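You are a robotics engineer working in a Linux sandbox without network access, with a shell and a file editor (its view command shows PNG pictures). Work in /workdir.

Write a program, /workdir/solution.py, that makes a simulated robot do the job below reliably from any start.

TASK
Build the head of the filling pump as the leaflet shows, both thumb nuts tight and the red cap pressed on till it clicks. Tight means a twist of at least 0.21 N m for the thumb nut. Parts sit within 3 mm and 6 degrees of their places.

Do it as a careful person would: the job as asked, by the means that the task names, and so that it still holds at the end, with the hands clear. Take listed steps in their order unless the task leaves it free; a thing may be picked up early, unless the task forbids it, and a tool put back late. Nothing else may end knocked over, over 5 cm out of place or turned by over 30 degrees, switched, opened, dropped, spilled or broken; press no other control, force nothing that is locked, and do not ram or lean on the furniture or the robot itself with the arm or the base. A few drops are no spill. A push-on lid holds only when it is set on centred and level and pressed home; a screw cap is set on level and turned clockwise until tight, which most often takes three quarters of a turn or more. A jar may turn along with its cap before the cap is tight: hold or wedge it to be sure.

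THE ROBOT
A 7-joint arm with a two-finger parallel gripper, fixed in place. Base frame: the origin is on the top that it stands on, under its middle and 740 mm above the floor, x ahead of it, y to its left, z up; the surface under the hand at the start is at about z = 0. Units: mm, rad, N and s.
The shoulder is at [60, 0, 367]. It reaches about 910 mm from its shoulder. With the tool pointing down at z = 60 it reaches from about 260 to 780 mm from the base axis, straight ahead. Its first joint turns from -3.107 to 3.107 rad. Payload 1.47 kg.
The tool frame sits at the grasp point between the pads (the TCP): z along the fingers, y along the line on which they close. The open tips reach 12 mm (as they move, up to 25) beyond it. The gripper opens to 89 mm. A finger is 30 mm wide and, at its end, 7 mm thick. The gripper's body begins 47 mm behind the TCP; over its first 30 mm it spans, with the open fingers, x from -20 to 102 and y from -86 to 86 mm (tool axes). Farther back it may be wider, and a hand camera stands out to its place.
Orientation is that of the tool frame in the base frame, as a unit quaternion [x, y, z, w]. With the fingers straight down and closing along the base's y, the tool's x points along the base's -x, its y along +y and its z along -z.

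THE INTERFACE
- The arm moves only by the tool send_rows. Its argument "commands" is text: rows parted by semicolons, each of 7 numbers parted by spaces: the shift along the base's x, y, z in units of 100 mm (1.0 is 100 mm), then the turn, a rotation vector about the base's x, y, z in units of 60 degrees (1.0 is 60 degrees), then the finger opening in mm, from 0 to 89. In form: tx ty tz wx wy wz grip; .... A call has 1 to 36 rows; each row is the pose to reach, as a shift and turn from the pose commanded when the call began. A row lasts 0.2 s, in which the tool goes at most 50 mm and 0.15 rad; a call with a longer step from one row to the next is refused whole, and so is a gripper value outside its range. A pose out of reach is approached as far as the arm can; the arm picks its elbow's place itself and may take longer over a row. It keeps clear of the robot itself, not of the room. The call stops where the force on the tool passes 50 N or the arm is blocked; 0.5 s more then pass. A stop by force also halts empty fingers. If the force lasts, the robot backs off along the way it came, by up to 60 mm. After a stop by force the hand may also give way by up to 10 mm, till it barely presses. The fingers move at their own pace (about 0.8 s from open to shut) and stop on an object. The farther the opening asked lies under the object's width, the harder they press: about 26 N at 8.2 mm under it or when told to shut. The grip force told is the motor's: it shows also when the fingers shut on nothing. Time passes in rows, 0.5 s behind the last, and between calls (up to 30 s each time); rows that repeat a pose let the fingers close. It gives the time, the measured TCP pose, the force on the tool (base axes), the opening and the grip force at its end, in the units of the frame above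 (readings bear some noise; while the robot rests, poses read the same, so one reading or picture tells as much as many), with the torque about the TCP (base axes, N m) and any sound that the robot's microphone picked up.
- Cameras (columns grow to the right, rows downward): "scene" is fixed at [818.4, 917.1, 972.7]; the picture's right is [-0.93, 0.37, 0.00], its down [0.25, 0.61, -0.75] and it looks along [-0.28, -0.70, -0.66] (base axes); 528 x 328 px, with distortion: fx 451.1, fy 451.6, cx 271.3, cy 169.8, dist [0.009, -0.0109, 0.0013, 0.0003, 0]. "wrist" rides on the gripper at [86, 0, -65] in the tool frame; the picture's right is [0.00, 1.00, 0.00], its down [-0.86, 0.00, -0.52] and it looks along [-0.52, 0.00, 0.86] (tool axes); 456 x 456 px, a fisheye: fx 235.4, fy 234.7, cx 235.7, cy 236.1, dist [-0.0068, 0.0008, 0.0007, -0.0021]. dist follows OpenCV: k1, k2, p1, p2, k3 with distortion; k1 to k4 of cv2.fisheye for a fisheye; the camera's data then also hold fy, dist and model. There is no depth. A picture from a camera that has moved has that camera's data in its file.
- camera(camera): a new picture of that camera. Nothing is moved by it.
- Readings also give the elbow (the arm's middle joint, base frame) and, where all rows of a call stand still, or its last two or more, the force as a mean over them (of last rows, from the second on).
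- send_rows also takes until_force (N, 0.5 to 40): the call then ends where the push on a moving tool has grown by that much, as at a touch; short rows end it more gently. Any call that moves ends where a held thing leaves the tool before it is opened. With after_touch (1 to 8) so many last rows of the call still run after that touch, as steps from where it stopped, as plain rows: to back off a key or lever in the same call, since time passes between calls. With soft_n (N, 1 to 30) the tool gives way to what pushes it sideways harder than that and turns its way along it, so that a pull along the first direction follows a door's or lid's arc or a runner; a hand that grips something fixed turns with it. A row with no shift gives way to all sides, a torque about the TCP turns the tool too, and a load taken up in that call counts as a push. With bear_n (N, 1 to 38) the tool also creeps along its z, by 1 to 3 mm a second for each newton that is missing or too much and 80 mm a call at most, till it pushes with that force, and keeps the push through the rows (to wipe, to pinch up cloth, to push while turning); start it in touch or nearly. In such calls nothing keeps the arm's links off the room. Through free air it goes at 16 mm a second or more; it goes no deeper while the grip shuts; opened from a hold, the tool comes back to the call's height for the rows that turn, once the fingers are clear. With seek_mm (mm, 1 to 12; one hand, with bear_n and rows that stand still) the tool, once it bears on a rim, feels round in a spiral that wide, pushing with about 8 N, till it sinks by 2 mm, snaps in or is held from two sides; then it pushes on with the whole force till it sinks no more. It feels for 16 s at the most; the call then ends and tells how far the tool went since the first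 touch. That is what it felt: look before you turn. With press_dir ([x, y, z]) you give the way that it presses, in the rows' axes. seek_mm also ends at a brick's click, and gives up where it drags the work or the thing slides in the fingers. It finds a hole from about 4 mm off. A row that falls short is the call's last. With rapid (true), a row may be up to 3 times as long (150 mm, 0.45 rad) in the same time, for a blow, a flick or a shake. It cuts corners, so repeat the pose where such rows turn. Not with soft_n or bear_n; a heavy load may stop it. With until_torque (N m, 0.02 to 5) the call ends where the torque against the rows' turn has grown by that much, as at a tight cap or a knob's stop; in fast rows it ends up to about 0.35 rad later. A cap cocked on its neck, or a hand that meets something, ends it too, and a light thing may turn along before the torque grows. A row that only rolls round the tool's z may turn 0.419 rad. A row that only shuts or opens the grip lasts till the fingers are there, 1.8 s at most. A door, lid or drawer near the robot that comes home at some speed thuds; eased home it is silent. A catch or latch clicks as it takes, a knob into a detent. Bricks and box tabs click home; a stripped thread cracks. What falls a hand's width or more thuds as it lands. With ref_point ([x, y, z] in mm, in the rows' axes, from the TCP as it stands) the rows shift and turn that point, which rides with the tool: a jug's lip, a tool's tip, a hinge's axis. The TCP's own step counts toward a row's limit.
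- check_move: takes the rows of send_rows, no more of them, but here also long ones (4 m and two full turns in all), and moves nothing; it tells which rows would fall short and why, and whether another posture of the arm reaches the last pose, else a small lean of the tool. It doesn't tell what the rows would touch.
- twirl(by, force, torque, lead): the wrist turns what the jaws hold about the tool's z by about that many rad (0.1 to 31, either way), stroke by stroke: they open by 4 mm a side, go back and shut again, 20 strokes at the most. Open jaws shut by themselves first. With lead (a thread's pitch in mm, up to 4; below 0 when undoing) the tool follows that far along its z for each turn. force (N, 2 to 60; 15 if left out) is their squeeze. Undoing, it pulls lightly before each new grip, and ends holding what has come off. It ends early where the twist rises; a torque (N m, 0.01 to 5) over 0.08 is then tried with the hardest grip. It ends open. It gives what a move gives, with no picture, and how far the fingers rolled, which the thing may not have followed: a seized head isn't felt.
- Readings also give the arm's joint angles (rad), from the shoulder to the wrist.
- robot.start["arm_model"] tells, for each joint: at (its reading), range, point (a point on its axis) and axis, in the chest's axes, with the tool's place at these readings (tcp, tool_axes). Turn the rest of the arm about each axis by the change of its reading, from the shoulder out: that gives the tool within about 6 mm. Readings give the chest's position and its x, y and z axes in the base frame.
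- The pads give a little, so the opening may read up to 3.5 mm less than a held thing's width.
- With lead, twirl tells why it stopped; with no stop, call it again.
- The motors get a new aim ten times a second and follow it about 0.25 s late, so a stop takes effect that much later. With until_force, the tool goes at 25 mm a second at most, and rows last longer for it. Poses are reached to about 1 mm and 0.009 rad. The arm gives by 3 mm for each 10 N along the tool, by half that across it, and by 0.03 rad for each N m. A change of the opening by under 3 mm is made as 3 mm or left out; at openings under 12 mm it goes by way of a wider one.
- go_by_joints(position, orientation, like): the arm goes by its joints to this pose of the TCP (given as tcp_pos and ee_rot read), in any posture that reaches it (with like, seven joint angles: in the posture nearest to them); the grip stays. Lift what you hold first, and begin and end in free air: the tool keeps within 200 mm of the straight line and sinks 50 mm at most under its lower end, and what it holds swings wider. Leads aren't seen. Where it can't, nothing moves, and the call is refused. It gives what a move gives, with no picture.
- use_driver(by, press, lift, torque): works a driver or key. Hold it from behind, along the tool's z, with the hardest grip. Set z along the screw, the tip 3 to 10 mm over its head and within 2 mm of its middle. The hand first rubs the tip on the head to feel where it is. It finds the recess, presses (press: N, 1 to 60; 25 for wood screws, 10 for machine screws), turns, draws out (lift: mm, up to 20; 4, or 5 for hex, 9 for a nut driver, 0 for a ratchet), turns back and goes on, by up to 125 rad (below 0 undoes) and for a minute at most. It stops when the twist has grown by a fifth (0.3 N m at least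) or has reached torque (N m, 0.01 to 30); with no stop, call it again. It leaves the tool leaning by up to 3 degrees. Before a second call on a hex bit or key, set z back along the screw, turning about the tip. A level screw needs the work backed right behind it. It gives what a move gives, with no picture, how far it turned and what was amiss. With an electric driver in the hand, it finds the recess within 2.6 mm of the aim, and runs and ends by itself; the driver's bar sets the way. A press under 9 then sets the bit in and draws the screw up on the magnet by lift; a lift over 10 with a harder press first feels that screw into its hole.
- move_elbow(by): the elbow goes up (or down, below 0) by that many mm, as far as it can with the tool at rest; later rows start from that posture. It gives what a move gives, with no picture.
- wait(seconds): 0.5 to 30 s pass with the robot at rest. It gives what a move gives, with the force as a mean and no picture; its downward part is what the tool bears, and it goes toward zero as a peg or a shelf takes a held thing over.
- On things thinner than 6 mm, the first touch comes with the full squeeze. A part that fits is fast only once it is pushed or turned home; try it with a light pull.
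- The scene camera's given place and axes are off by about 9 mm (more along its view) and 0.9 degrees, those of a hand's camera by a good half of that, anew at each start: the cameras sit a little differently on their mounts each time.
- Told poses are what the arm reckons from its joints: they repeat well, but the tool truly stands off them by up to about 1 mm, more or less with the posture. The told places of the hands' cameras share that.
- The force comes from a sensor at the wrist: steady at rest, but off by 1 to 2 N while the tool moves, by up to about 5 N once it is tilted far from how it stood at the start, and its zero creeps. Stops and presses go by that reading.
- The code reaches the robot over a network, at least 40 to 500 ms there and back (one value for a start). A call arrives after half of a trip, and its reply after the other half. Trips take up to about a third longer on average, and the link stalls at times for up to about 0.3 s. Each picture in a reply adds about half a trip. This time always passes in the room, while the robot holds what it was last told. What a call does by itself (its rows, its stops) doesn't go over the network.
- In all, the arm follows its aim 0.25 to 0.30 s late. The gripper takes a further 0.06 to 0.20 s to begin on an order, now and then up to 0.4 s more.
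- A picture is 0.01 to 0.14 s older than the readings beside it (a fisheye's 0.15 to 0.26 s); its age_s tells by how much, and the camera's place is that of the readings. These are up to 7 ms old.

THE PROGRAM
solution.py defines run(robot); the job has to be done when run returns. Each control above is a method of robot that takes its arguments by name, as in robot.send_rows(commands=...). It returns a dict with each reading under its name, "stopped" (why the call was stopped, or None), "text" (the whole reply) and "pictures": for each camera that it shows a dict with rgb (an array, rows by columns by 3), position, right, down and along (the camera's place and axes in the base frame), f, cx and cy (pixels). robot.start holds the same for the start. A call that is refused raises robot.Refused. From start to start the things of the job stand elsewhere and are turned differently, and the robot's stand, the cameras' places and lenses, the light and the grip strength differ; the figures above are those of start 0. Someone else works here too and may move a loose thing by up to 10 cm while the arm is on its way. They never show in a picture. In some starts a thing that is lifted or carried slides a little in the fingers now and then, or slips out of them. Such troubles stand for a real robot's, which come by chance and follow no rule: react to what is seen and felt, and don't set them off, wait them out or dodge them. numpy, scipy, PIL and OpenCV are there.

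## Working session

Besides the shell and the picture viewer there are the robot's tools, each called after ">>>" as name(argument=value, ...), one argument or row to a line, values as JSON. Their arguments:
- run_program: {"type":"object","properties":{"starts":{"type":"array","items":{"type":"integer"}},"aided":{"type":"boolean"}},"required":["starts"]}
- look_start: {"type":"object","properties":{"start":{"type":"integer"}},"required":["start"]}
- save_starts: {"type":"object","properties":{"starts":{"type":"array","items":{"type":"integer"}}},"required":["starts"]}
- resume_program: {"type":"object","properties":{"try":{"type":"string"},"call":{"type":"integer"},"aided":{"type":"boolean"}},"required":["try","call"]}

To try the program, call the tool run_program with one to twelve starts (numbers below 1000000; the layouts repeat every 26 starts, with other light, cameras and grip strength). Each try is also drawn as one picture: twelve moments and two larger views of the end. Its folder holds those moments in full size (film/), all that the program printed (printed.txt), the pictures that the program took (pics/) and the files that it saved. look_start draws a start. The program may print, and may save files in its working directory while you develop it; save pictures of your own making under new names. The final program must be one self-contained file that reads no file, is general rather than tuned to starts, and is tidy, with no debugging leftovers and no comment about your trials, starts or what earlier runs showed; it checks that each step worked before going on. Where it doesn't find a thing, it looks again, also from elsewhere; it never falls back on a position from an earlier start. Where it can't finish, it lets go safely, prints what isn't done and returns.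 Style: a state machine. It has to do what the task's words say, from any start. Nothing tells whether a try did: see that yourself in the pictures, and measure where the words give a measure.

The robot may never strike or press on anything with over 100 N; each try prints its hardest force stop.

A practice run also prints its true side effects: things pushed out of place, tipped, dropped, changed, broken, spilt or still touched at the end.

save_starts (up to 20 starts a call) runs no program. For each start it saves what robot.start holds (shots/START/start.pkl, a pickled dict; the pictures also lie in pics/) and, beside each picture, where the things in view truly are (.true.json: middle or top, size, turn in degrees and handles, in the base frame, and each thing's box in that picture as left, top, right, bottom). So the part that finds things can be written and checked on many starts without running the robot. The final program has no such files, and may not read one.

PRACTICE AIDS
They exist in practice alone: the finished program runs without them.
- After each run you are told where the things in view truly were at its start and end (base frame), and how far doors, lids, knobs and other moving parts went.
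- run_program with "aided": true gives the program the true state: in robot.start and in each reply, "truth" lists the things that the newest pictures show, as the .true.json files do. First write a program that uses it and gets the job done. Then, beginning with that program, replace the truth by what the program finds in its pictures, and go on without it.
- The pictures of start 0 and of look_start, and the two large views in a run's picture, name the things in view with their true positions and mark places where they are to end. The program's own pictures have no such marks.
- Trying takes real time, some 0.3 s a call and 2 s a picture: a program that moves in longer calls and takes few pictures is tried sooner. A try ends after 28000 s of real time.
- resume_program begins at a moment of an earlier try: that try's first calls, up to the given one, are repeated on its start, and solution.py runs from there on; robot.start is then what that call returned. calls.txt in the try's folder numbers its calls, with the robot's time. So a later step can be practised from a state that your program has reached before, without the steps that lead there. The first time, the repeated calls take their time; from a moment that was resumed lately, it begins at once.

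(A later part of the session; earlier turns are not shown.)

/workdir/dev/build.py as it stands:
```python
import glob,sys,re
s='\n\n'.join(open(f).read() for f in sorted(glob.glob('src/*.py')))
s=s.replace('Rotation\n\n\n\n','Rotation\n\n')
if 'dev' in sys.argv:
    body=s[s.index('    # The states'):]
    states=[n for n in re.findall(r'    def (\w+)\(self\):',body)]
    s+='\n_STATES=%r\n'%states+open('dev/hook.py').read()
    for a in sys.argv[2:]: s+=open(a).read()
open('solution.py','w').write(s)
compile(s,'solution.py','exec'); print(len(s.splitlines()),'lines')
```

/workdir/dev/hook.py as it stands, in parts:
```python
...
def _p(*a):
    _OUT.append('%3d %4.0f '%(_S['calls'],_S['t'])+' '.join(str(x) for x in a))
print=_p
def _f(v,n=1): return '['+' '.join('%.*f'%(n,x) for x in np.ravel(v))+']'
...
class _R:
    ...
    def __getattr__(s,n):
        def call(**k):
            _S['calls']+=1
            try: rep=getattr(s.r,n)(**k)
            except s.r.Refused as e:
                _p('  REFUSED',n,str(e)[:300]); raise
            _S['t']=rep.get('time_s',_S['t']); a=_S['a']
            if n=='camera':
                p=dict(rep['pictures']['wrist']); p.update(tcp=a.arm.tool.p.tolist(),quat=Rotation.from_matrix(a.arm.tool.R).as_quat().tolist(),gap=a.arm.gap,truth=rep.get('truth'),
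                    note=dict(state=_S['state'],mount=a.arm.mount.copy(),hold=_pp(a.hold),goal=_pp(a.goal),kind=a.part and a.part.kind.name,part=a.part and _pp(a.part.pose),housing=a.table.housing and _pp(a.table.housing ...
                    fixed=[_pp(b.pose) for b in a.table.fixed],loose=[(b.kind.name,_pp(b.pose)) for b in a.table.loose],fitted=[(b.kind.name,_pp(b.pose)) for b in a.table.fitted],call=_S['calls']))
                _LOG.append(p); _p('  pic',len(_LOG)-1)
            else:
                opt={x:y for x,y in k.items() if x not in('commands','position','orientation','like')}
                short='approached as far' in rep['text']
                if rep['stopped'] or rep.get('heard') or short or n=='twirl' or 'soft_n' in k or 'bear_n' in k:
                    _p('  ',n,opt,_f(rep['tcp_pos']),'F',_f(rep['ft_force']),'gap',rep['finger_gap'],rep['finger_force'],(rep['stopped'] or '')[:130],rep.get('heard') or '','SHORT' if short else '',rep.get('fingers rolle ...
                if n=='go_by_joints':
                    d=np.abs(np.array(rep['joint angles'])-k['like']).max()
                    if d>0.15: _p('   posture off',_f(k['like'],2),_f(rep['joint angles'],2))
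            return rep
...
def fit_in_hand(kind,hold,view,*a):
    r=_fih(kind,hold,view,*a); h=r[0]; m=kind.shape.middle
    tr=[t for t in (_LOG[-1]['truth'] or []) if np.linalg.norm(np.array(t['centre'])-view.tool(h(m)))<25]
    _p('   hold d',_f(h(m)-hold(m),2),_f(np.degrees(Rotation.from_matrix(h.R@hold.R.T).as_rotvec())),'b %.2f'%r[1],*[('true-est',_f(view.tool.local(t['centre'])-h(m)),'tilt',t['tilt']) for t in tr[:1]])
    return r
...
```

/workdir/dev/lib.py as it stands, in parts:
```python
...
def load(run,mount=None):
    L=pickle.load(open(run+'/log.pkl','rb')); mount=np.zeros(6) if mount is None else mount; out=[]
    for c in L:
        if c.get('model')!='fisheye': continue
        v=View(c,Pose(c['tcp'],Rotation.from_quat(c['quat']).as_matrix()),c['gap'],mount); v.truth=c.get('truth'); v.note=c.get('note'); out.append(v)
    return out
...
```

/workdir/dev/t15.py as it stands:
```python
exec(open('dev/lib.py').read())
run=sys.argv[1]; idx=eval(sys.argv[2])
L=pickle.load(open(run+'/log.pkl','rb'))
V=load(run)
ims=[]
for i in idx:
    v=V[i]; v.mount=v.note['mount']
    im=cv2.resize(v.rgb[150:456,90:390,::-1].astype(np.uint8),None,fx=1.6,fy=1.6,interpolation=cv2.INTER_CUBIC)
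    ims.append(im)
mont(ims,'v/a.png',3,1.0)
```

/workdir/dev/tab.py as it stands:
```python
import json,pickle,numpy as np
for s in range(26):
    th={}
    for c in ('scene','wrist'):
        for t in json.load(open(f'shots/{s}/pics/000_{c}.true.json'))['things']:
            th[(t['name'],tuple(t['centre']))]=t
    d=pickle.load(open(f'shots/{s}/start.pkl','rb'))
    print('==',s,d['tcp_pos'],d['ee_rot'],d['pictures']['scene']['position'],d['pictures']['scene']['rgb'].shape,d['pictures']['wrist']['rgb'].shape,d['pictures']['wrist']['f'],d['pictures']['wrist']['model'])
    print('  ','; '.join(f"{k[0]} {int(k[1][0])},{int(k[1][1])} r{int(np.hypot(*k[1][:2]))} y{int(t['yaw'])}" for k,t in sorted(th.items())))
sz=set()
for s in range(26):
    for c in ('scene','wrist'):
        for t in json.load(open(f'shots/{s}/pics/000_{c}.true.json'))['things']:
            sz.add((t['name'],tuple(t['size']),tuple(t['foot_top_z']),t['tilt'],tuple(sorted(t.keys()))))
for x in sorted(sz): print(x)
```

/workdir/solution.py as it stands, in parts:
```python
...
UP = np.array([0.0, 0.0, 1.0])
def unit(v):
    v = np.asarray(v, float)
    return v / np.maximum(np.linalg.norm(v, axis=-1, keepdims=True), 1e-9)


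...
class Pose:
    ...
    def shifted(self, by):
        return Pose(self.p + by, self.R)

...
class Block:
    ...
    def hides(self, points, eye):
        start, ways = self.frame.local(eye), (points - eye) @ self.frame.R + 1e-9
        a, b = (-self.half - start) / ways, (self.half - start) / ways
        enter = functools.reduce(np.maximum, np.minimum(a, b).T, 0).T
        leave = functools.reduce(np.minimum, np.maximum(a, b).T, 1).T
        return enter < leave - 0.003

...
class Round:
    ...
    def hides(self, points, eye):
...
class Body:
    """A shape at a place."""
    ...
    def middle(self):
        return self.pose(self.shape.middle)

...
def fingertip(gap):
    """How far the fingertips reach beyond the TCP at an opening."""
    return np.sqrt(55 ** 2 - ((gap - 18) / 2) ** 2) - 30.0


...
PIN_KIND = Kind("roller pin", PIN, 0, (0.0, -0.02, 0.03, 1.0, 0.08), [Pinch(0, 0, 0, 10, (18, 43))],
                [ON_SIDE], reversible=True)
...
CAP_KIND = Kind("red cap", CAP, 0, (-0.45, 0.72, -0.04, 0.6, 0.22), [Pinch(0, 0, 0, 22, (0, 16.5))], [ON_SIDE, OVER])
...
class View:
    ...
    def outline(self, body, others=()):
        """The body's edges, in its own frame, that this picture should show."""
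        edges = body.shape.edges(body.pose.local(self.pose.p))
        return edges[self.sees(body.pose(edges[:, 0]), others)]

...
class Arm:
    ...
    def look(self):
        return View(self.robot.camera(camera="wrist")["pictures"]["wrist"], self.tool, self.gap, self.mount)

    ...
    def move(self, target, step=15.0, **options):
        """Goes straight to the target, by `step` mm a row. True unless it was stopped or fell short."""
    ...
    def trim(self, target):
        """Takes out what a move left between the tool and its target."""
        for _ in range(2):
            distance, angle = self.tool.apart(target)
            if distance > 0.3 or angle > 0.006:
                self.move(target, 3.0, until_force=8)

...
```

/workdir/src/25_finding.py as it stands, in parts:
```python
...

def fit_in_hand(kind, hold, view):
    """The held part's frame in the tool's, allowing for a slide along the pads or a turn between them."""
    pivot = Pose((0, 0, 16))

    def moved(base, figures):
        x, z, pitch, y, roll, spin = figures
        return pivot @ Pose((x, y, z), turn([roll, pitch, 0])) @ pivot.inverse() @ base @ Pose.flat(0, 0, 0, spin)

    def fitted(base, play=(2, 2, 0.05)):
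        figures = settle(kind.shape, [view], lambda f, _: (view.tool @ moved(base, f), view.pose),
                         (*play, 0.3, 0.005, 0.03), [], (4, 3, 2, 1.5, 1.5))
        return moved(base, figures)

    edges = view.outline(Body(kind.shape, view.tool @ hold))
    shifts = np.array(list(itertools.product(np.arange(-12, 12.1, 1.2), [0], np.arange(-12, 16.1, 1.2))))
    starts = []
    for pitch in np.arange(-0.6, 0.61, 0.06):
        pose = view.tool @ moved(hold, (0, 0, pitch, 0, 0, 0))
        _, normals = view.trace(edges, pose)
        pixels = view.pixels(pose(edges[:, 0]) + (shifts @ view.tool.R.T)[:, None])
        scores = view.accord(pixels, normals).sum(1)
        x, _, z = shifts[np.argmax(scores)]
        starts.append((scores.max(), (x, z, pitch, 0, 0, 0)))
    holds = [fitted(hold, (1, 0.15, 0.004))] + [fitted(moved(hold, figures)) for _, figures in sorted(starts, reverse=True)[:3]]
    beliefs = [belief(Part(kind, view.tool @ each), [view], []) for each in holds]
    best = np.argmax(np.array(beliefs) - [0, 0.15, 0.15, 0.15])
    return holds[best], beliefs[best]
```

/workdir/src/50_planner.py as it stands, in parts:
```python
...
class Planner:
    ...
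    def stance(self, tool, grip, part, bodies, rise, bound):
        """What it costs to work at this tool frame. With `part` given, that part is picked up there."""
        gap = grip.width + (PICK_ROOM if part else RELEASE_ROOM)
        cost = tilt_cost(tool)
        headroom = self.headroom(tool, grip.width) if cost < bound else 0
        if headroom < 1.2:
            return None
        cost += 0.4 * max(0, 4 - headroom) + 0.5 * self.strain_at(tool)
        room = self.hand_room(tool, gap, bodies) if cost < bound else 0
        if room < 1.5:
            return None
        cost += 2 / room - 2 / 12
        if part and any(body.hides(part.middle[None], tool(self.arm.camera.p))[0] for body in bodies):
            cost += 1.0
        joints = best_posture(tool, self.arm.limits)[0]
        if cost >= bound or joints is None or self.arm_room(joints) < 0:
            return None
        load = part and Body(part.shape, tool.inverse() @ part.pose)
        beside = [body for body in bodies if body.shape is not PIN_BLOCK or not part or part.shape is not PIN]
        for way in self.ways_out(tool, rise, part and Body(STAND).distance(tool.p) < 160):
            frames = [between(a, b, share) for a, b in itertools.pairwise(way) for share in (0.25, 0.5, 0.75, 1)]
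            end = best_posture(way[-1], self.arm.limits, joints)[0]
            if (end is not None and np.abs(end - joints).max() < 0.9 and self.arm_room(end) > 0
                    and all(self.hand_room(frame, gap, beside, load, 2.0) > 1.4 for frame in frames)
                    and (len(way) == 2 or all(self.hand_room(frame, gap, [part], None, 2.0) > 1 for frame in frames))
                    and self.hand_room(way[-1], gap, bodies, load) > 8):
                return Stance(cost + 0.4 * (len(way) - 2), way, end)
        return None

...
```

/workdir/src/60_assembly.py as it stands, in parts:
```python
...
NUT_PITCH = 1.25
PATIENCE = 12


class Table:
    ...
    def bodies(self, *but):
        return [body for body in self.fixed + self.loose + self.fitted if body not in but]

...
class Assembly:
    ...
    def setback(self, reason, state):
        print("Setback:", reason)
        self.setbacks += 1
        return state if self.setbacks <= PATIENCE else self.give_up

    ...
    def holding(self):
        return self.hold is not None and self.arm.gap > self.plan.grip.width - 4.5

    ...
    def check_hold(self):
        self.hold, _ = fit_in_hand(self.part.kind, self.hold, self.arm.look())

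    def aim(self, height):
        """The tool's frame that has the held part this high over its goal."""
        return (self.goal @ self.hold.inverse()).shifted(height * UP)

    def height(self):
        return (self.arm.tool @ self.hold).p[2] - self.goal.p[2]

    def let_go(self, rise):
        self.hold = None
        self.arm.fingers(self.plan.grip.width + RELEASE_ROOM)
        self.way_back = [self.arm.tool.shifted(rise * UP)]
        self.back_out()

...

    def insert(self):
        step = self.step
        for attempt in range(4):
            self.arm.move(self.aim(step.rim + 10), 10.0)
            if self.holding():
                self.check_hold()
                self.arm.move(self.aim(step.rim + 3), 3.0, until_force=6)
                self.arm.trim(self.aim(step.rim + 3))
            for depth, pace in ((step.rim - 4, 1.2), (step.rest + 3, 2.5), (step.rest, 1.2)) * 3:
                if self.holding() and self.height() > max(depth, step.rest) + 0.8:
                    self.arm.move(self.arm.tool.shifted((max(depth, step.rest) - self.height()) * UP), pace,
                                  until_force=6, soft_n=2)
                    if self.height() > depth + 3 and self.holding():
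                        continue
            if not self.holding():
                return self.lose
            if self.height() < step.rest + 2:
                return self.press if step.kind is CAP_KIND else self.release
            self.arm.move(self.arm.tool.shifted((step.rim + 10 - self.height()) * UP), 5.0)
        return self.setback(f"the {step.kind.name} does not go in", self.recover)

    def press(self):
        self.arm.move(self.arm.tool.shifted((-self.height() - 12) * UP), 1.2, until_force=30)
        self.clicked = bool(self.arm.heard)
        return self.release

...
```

View /workdir/v/a.png

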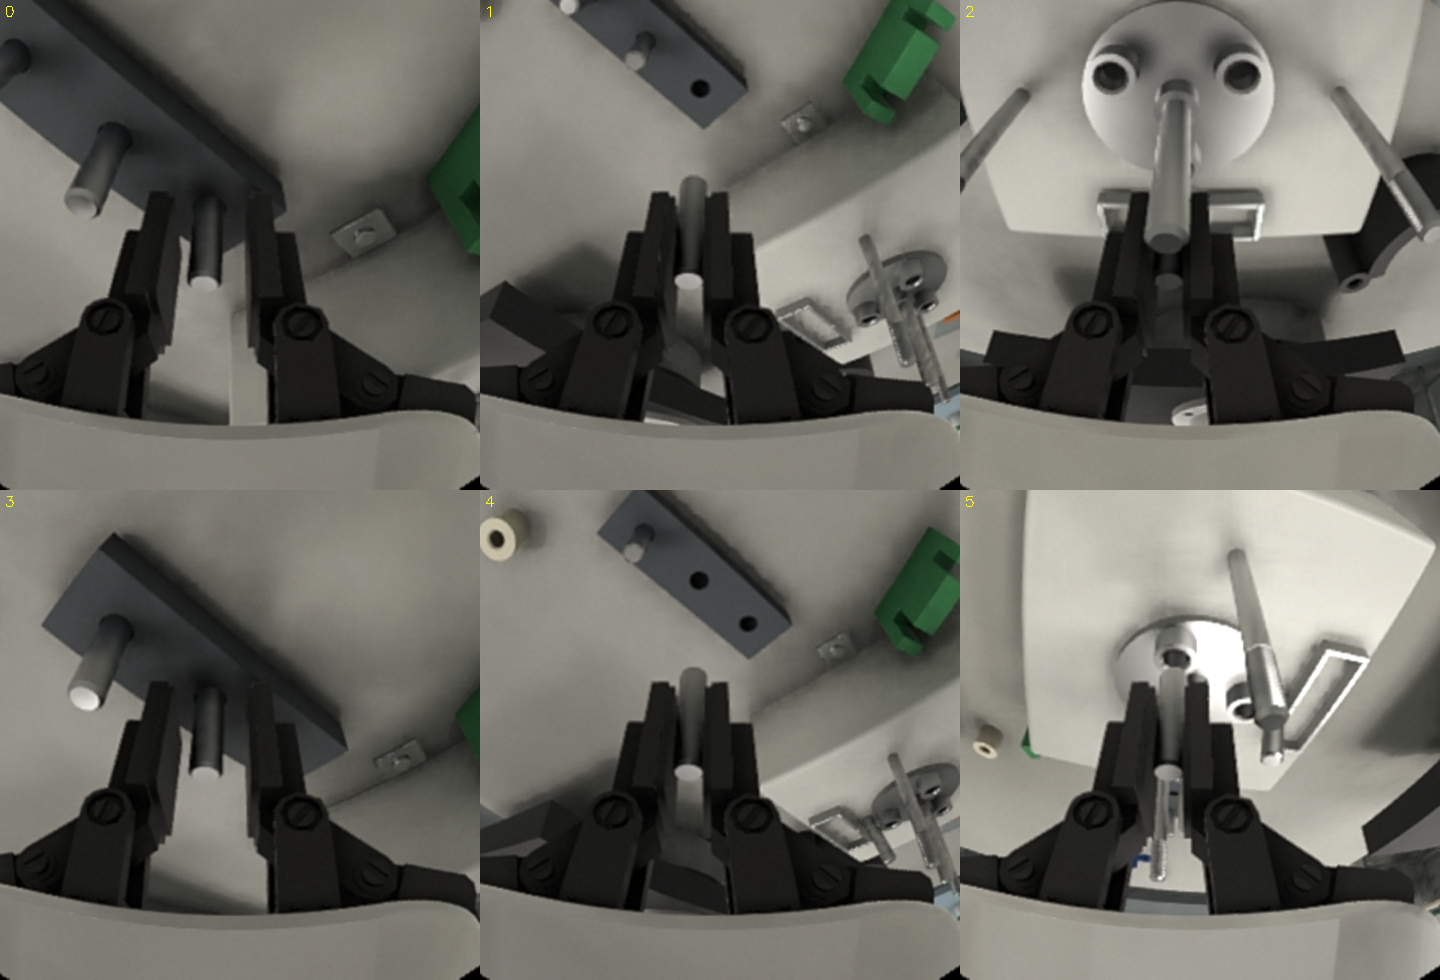

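```bash
cd /workdir && sed -n '/== insert 8/,/== release 8/p' runs/012_start33/trace.txt | cut -c1-130; python - <<'E'
import pickle
L=pickle.load(open('runs/012_start33/log.pkl','rb'))
for i in (65,66,67,13):
    print(i,L[i]['tcp'],L[i]['gap'],L[i].get('age_s'))
    for t in L[i]['truth']:
        if t['name'] in('thumb nut',) or i==13 and t['name']=='roller pin': print('  ',t)
E
sed -n '305,314p' runs/012_start33/calls.txt | cut -c1-250; python dev/t15.py runs/012_start33 "[65,66,70,13,14,56]"
```

```text
250  457 == insert 8 tcp [292 151 211]
252  460   pic 56
252  460    hold d [0.14 0.33 0.08] [0.1 -0.1 0.3] b 0.44 ('true-est', '[0.9 -0.1 0.1]', 'tilt', 0)
256  466    send_rows {'until_force': 6, 'soft_n': 2} [292.3 151.5 109.3] F [0.0 -0.1 -0.2] gap 70.0 20.6 stopped in row 5: the fo
257  467    send_rows {'until_force': 6, 'soft_n': 2} [293.1 151.7 109.3] F [-0.3 0.0 0.4] gap 70.0 20.6 stopped in row 3: the for
258  469    send_rows {'until_force': 6, 'soft_n': 2} [293.4 151.9 109.3] F [0.0 -0.2 0.7] gap 70.0 20.6 stopped in row 4: the for
259  470    send_rows {'until_force': 6, 'soft_n': 2} [293.5 152.0 109.3] F [-0.2 -0.2 1.0] gap 70.0 20.6 stopped in row 3: the fo
260  471    send_rows {'until_force': 6, 'soft_n': 2} [293.6 152.0 109.3] F [-0.1 -0.1 0.6] gap 70.0 20.5 stopped in row 3: the fo
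261  473    send_rows {'until_force': 6, 'soft_n': 2} [293.6 152.1 109.0] F [-0.3 0.1 0.9] gap 70.0 20.8 stopped in row 3: the for
262  474    send_rows {'until_force': 6, 'soft_n': 2} [293.7 152.2 109.0] F [0.1 0.0 0.8] gap 70.0 20.7 stopped in row 3: the forc
263  475    send_rows {'until_force': 6, 'soft_n': 2} [293.6 152.2 109.0] F [-0.2 -0.1 0.9] gap 70.0 21.1 stopped in row 2: the fo
264  476    send_rows {'until_force': 6, 'soft_n': 2} [293.7 152.3 109.0] F [0.0 -0.1 0.5] gap 70.0 20.7 stopped in row 3: the for
267  479   pic 57
267  479    hold d [-0.00 -0.19 0.08] [0.0 -0.1 -0.0] b 0.46 ('true-est', '[1.6 -0.0 -0.6]', 'tilt', 0)
271  485    send_rows {'until_force': 6, 'soft_n': 2} [290.7 150.3 108.1] F [-1.1 0.3 0.1] gap 70.0 21.0 stopped in row 6: the for
272  486    send_rows {'until_force': 6, 'soft_n': 2} [290.5 150.4 107.9] F [-1.0 0.2 0.2] gap 70.0 20.9 stopped in row 2: the for
273  488    send_rows {'until_force': 6, 'soft_n': 2} [289.9 150.2 101.2] F [-0.3 0.1 -0.7] gap 70.0 20.5    
273  488 == release 8 tcp [290 150 101]
65 [214.0, 190.6, 32.9] 40.3 0.212
   {'name': 'thumb nut', 'centre': [221.0, 183.0, 8.0], 'size': [29.0, 29.0, 16.0], 'yaw': -165.0, 'tilt': 0, 'foot_top_z': [0.0, 16.0]}
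66 [213.5, 191.9, 128.2] 28.4 0.203
   {'name': 'thumb nut', 'centre': [221.0, 184.0, 21.0], 'size': [29.0, 29.0, 16.0], 'yaw': -166.0, 'tilt': 0, 'foot_top_z': [13.0, 29.0]}
67 [175.7, 226.9, 202.8] 88.8 0.22
   {'name': 'thumb nut', 'centre': [221.0, 184.0, 8.0], 'size': [29.0, 29.0, 16.0], 'yaw': -166.0, 'tilt': 0, 'foot_top_z': [0.0, 16.0]}
13 [320.6, 149.5, 146.3] 9.9 0.221
   {'name': 'roller pin', 'centre': [380.0, 398.0, 26.0], 'size': [10.0, 10.0, 44.0], 'yaw': -83.0, 'tilt': 0, 'foot_top_z': [4.0, 48.0]}
   {'name': 'roller pin', 'centre': [385.0, 358.0, 26.0], 'size': [10.0, 10.0, 44.0], 'yaw': -83.0, 'tilt': 0, 'foot_top_z': [4.0, 48.0]}
   {'name': 'roller pin', 'centre': [319.0, 149.0, 123.0], 'size': [10.0, 10.0, 44.0], 'yaw': -135.0, 'tilt': 4, 'foot_top_z': [100.0, 145.0]}
   {'name': 'thumb nut', 'centre': [221.0, 183.0, 8.0], 'size': [29.0, 29.0, 16.0], 'yaw': -165.0, 'tilt': 0, 'foot_top_z': [0.0, 16.0]}
   {'name': 'thumb nut', 'centre': [464.0, 65.0, 8.0], 'size': [29.0, 29.0, 16.0], 'yaw': -85.0, 'tilt': 0, 'foot_top_z': [0.0, 16.0]}
305 554.7 s send_rows
306 555.0 s camera
307 556.1 s send_rows
308 557.1 s send_rows
309 558.8 s send_rows
310 561.6 s send_rows
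311 561.8 s camera
312 563.5 s go_by_joints
313 565.9 s send_rows
314 567.9 s send_rows
```

View /workdir/v/a.png

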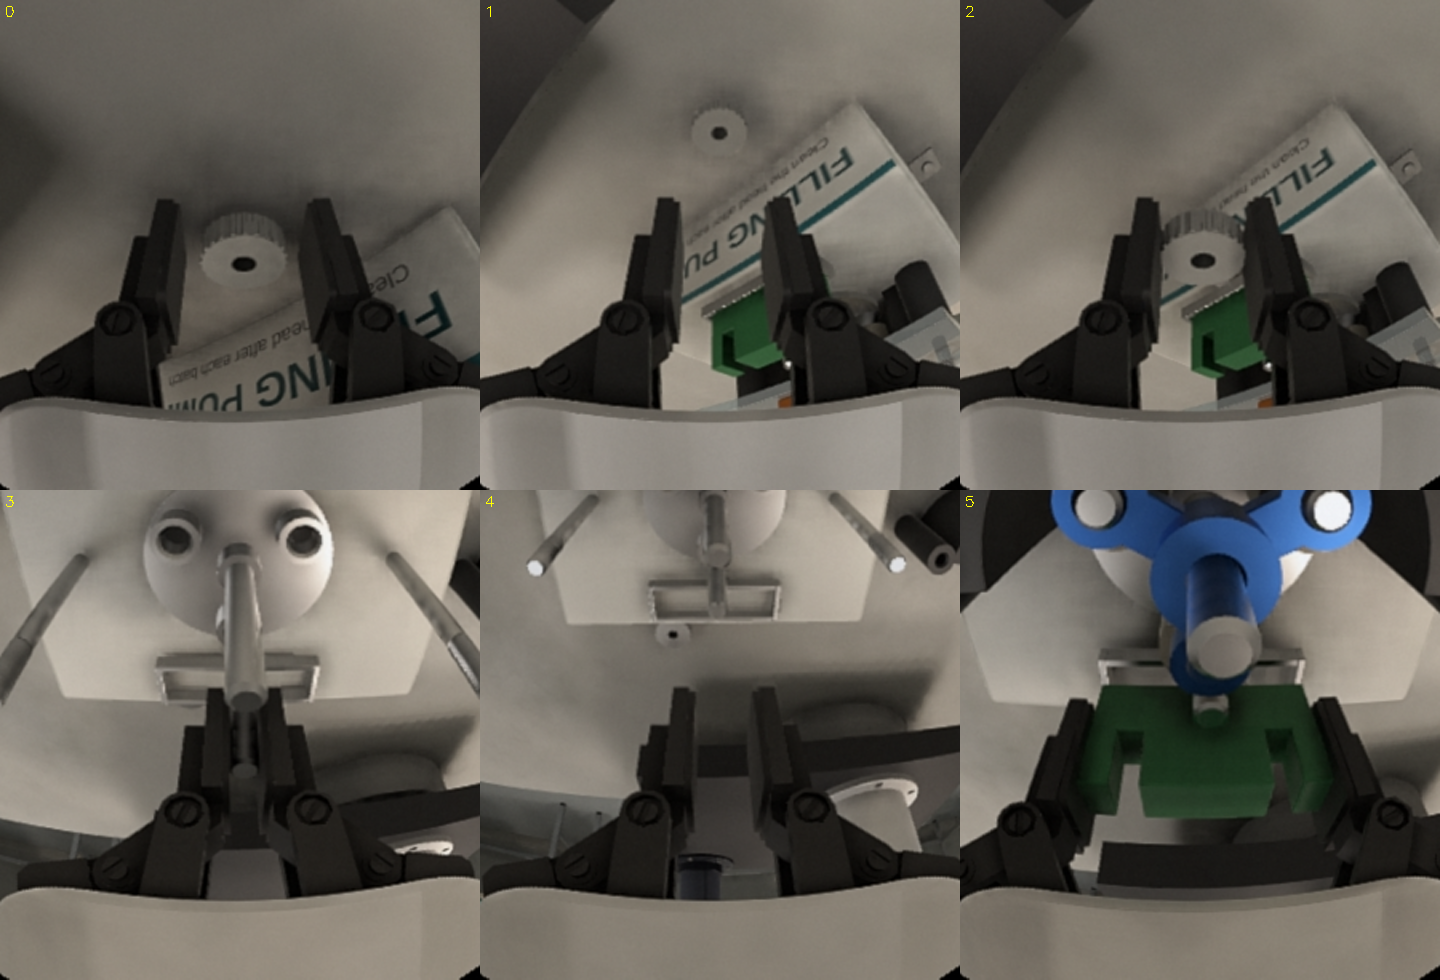

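```bash
cd /workdir && python - <<'E'
import re
s=open('src/60_assembly.py').read()
a=s.index("    def insert(self):"); b=s.index("    def press(self):")
s=s[:a]+'''    def insert(self):
        step = self.step
        self.arm.move(self.aim(step.rim + 12), 10.0)
        if not self.holding():
            return self.lose
        self.check_hold()
        above = step.rim + 3
        for along, across, twist in NUDGES:
            closing = unit(self.arm.tool.R[:, 1] * [1, 1, 0])
            start = self.aim(above).shifted(along * np.cross(closing, UP) + across * closing)
            self.arm.move(start, 3.0, until_force=6)
            self.arm.trim(start)
            if self.sink(step.rim - 4, 1.2) and self.sink(step.rest + 3, 2.5):
                self.sink(step.rest, 1.2)
            if not self.holding():
                return self.lose
            if self.height() < step.rest + 2:
                return self.press if step.kind is CAP_KIND else self.release
            above = max(step.rim, self.height()) + 3
            self.arm.move(self.arm.tool.shifted((above - self.height()) * UP), 3.0)
        return self.setback(f"the {step.kind.name} does not go in", self.recover)

'''+s[b:]
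s=s.replace('''    def let_go(self, rise):''','''    def sink(self, depth, pace):
        """Pushes the held part down to this height over its goal for as long as it gives. True if it got there."""
        depth, before = max(depth, self.step.rest), np.inf
        while self.holding() and depth + 0.8 < self.height() < before - 0.25:
            before = self.height()
            self.arm.move(self.arm.tool.shifted((depth - before) * UP), pace, until_force=6, soft_n=2)
        return self.height() < depth + 1.5

    def let_go(self, rise):''')
s=s.replace("PATIENCE = 12\n","PATIENCE = 5\nNUDGES = [(0, 0, 0), (-1.4, 0, 0), (1.4, 0, 0), (0, 1.2, 0), (0, -1.2, 0), (-2.8, 0, 0), (2.8, 0, 0), (-4.2, 0, 0), (4.2, 0, 0)]\n")
s=s.replace("fit_in_hand(self.part.kind, self.hold, self.arm.look())","fit_in_hand(self.part.kind, self.hold, self.arm.look(), self.table.bodies())")
open('src/60_assembly.py','w').write(s)
s=open('src/25_finding.py').read()
s=s.replace("def fit_in_hand(kind, hold, view):","def fit_in_hand(kind, hold, view, others):")
s=s.replace("(*play, 0.3, 0.005, 0.03), [], (4, 3, 2, 1.5, 1.5))","(*play, 0.3, 0.005, 0.03), others, (4, 3, 2, 1.5, 1.5))")
s=s.replace("view.outline(Body(kind.shape, view.tool @ hold))","view.outline(Body(kind.shape, view.tool @ hold), others)")
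s=s.replace("[view], []) for each in holds]","[view], others) for each in holds]")
s=s.replace("[0, 0.15, 0.15, 0.15])","np.array([0, 0.15, 0.15, 0.15]) * (9 if kind is PIN_KIND else 1))")
open('src/25_finding.py','w').write(s)
s=open('src/50_planner.py').read()
s=s.replace('''        if part and any(body.hides(part.middle[None], tool(self.arm.camera.p))[0] for body in bodies):
            cost += 1.0
''','''        pinched = tool([(0, 0, fingertip(grip.width) + beyond) for beyond in (-8, 2)])
        cost += np.any([body.hides(pinched, tool(self.arm.camera.p)) for body in bodies], axis=0).mean()
''')
open('src/50_planner.py','w').write(s)
s=open('dev/hook.py').read()
s=s.replace("'F',_f(rep['ft_force']),","'F',_f(rep['ft_force']),'T',_f(rep['torque'],3),").replace("[:130]","[:60 if 'force on the tool changed' not in (rep['stopped'] or '') else 18]")
s=s.replace("_p('  ',n,opt,","_p('  ',n,' '.join('%s=%s'%(x[:5],y) for x,y in opt.items()),")
s=s.replace("<25]\n","<40 and t['size'][2]<200]\n    tr.sort(key=lambda t:np.linalg.norm(np.array(t['centre'])-view.tool(h(m))))\n")
s=s.replace("_p('   hold d',","_p('   hold',kind.name,'d',")
open('dev/hook.py','w').write(s)
E
python dev/build.py dev && python - <<'E'
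import solution
E
python dev/tab.py | cut -c1-220 | head -30
```

```text
1498 lines
== 0 [383.2, -259.6, 393.9] [0.0, 1.0, 0.0, 0.0] [818.4 917.1 972.7] (328, 528, 3) (456, 456, 3) 235.4 fisheye
   curved track 104,-412 r424 y148; pump cover 216,-177 r279 y-123; pump roller 539,161 r562 y110; pump roller 556,-15 r556 y116; pump roller 570,-76 r575 y112; roller pin 581,71 r585 y-137; roller pin 610,98 r617 y-137;
== 1 [349.0, 160.9, 384.7] [-0.001, 1.0, 0.0, 0.0] [666.7 706.5 757.1] (328, 528, 3) (456, 456, 3) 235.4 fisheye
   curved track 164,-284 r327 y-131; pin block 486,87 r493 y-165; pump cover 266,-349 r438 y-134; pump roller 674,19 r674 y-67; pump roller 691,171 r711 y49; pump roller 762,38 r762 y-67; roller pin 448,77 r454 y-165; ro
== 2 [368.2, -16.0, 438.4] [0.001, 1.0, 0.001, 0.001] [-334.8 -312.8  822.8] (328, 528, 3) (456, 456, 3) 235.4 fisheye
   curved track 178,-210 r275 y-132; pump cover 244,-308 r392 y-133; pump roller 436,-154 r462 y51; pump roller 467,85 r474 y-129; pump roller 631,111 r640 y101; roller pin 489,20 r489 y-131; roller pin 515,50 r517 y-131
== 3 [341.5, 364.9, 369.6] [0.0, 1.0, 0.0, 0.0] [  13.5 1044.4  760.2] (328, 528, 3) (456, 456, 3) 235.4 fisheye
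   curved track 168,307 r349 y-81; leaflet 633,390 r743 y-97; pin block 421,570 r708 y-105; pump cover 550,53 r552 y-14; pump roller 246,347 r425 y114; pump roller 472,299 r558 y-155; pump roller 535,682 r866 y102; rolle
== 4 [385.7, -5.3, 436.0] [0.0, 1.0, 0.0, 0.0] [ 703.7  993.3 1003.2] (328, 528, 3) (456, 456, 3) 235.4 fisheye
   curved track 188,-398 r440 y-37; pump cover 341,-107 r357 y-42; pump roller 518,161 r542 y-37; pump roller 523,-89 r530 y-48; pump roller 534,382 r656 y103; roller pin 568,211 r605 y-124; roller pin 590,244 r638 y-124
== 5 [432.9, -163.7, 346.2] [0.0, 1.0, 0.0, 0.0] [551.1 780.3 827.4] (328, 528, 3) (456, 456, 3) 235.4 fisheye
   curved track 206,-141 r249 y-171; leaflet 700,-174 r721 y-125; pin block 592,11 r592 y-118; pump cover 328,-290 r437 y-152; pump roller 316,-5 r316 y150; pump roller 424,107 r437 y-42; pump roller 526,53 r528 y33; rol
== 6 [374.4, 115.4, 415.9] [0.001, 1.0, 0.0, 0.0] [-270.5  780.3 1329.6] (328, 528, 3) (456, 456, 3) 235.4 fisheye
   curved track 186,-169 r251 y-122; leaflet 571,62 r574 y-92; pin block 336,269 r430 y-74; pump cover 376,-142 r401 y93; pump roller 133,576 r591 y-52; pump roller 253,218 r333 y-12; pump roller 426,1 r426 y-24; roller 
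== 7 [379.5, 97.9, 413.8] [0.0, 1.0, 0.0, 0.0] [ -44.9  677.2 1038.7] (328, 528, 3) (456, 456, 3) 235.4 fisheye
   curved track 327,-77 r335 y-99; leaflet 654,156 r672 y-88; pump cover 550,-189 r581 y-76; pump roller 478,278 r552 y84; pump roller 484,172 r513 y-37; pump roller 522,467 r700 y-67; roller pin 380,398 r550 y-83; rolle
== 8 [408.9, 215.8, 372.5] [-0.001, 1.0, 0.0, 0.0] [619.8 747.5 788.1] (328, 528, 3) (456, 456, 3) 235.4 fisheye
   curved track 155,-180 r237 y-158; pin block 605,127 r618 y-131; pump cover 349,-287 r451 y-140; pump roller 555,-34 r556 y-140; pump roller 596,321 r676 y-37; pump roller 786,94 r791 y83; roller pin 579,97 r587 y-131;
== 9 [461.6, -31.9, 337.9] [0.002, 1.0, -0.001, -0.001] [  42.8 -533.6  968.5] (328, 528, 3) (456, 456, 3) 235.4 fisheye
   curved track 187,-265 r324 y-78; leaflet 647,-66 r650 y-90; pin block 434,184 r471 y-73; pump cover 416,-349 r543 y-68; pump roller 214,149 r260 y95; pump roller 344,131 r368 y-63; pump roller 520,-121 r533 y-90; roll
== 10 [409.9, -230.7, 332.2] [-0.001, 1.0, -0.002, 0.001] [711.3 980.  947.3] (328, 528, 3) (456, 456, 3) 235.4 fisheye
   curved track 209,-167 r267 y-141; leaflet 599,-311 r674 y-134; pump cover 286,-287 r405 y-129; pump roller 527,183 r557 y139; pump roller 688,290 r746 y-179; pump roller 767,78 r770 y139; roller pin 594,75 r598 y-135;
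== 11 [446.2, -123.0, 368.0] [-0.001, 1.0, 0.0, 0.0] [ 616.2  820.7 1371. ] (328, 528, 3) (456, 456, 3) 235.4 fisheye
   curved track 265,25 r266 y-111; leaflet 675,-222 r710 y-137; pin block 661,-11 r661 y-146; pump cover 316,-443 r544 y-128; pump roller 435,165 r465 y48; pump roller 692,409 r803 y143; pump roller 727,95 r733 y-67; rol
== 12 [118.7, 423.2, 348.4] [0.0, 1.0, 0.0, 0.0] [ 449.5 -581.   788.4] (328, 528, 3) (456, 456, 3) 235.4 fisheye
   curved track 300,-66 r307 y-85; pin block 205,388 r438 y-52; pump cover 510,89 r517 y-68; pump roller 47,617 r618 y-66; pump roller 152,330 r363 y105; pump roller 363,346 r501 y-41; roller pin 181,420 r457 y-52; rolle
== 13 [458.1, -64.0, 367.2] [-0.001, 1.0, 0.0, -0.001] [-103.5 -867.3  796.8] (328, 528, 3) (456, 456, 3) 235.4 fisheye
   curved track 342,-581 r674 y-61; leaflet 605,-188 r633 y-89; pin block 308,121 r330 y-96; pump cover 386,-298 r487 y-64; pump roller 248,55 r254 y163; pump roller 256,262 r366 y-157; pump roller 413,25 r413 y-90; roll
== 14 [402.9, 204.0, 349.2] [0.0, 1.0, -0.001, 0.0] [ 66.6 712.7 848.3] (328, 528, 3) (456, 456, 3) 235.4 fisheye
   curved track 267,-228 r351 y-84; leaflet 636,24 r636 y-94; pin block 395,256 r470 y-91; pump cover 416,-169 r449 y-73; pump roller 236,420 r481 y-37; pump roller 468,175 r499 y-4; pump roller 481,230 r533 y-40; roller
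```

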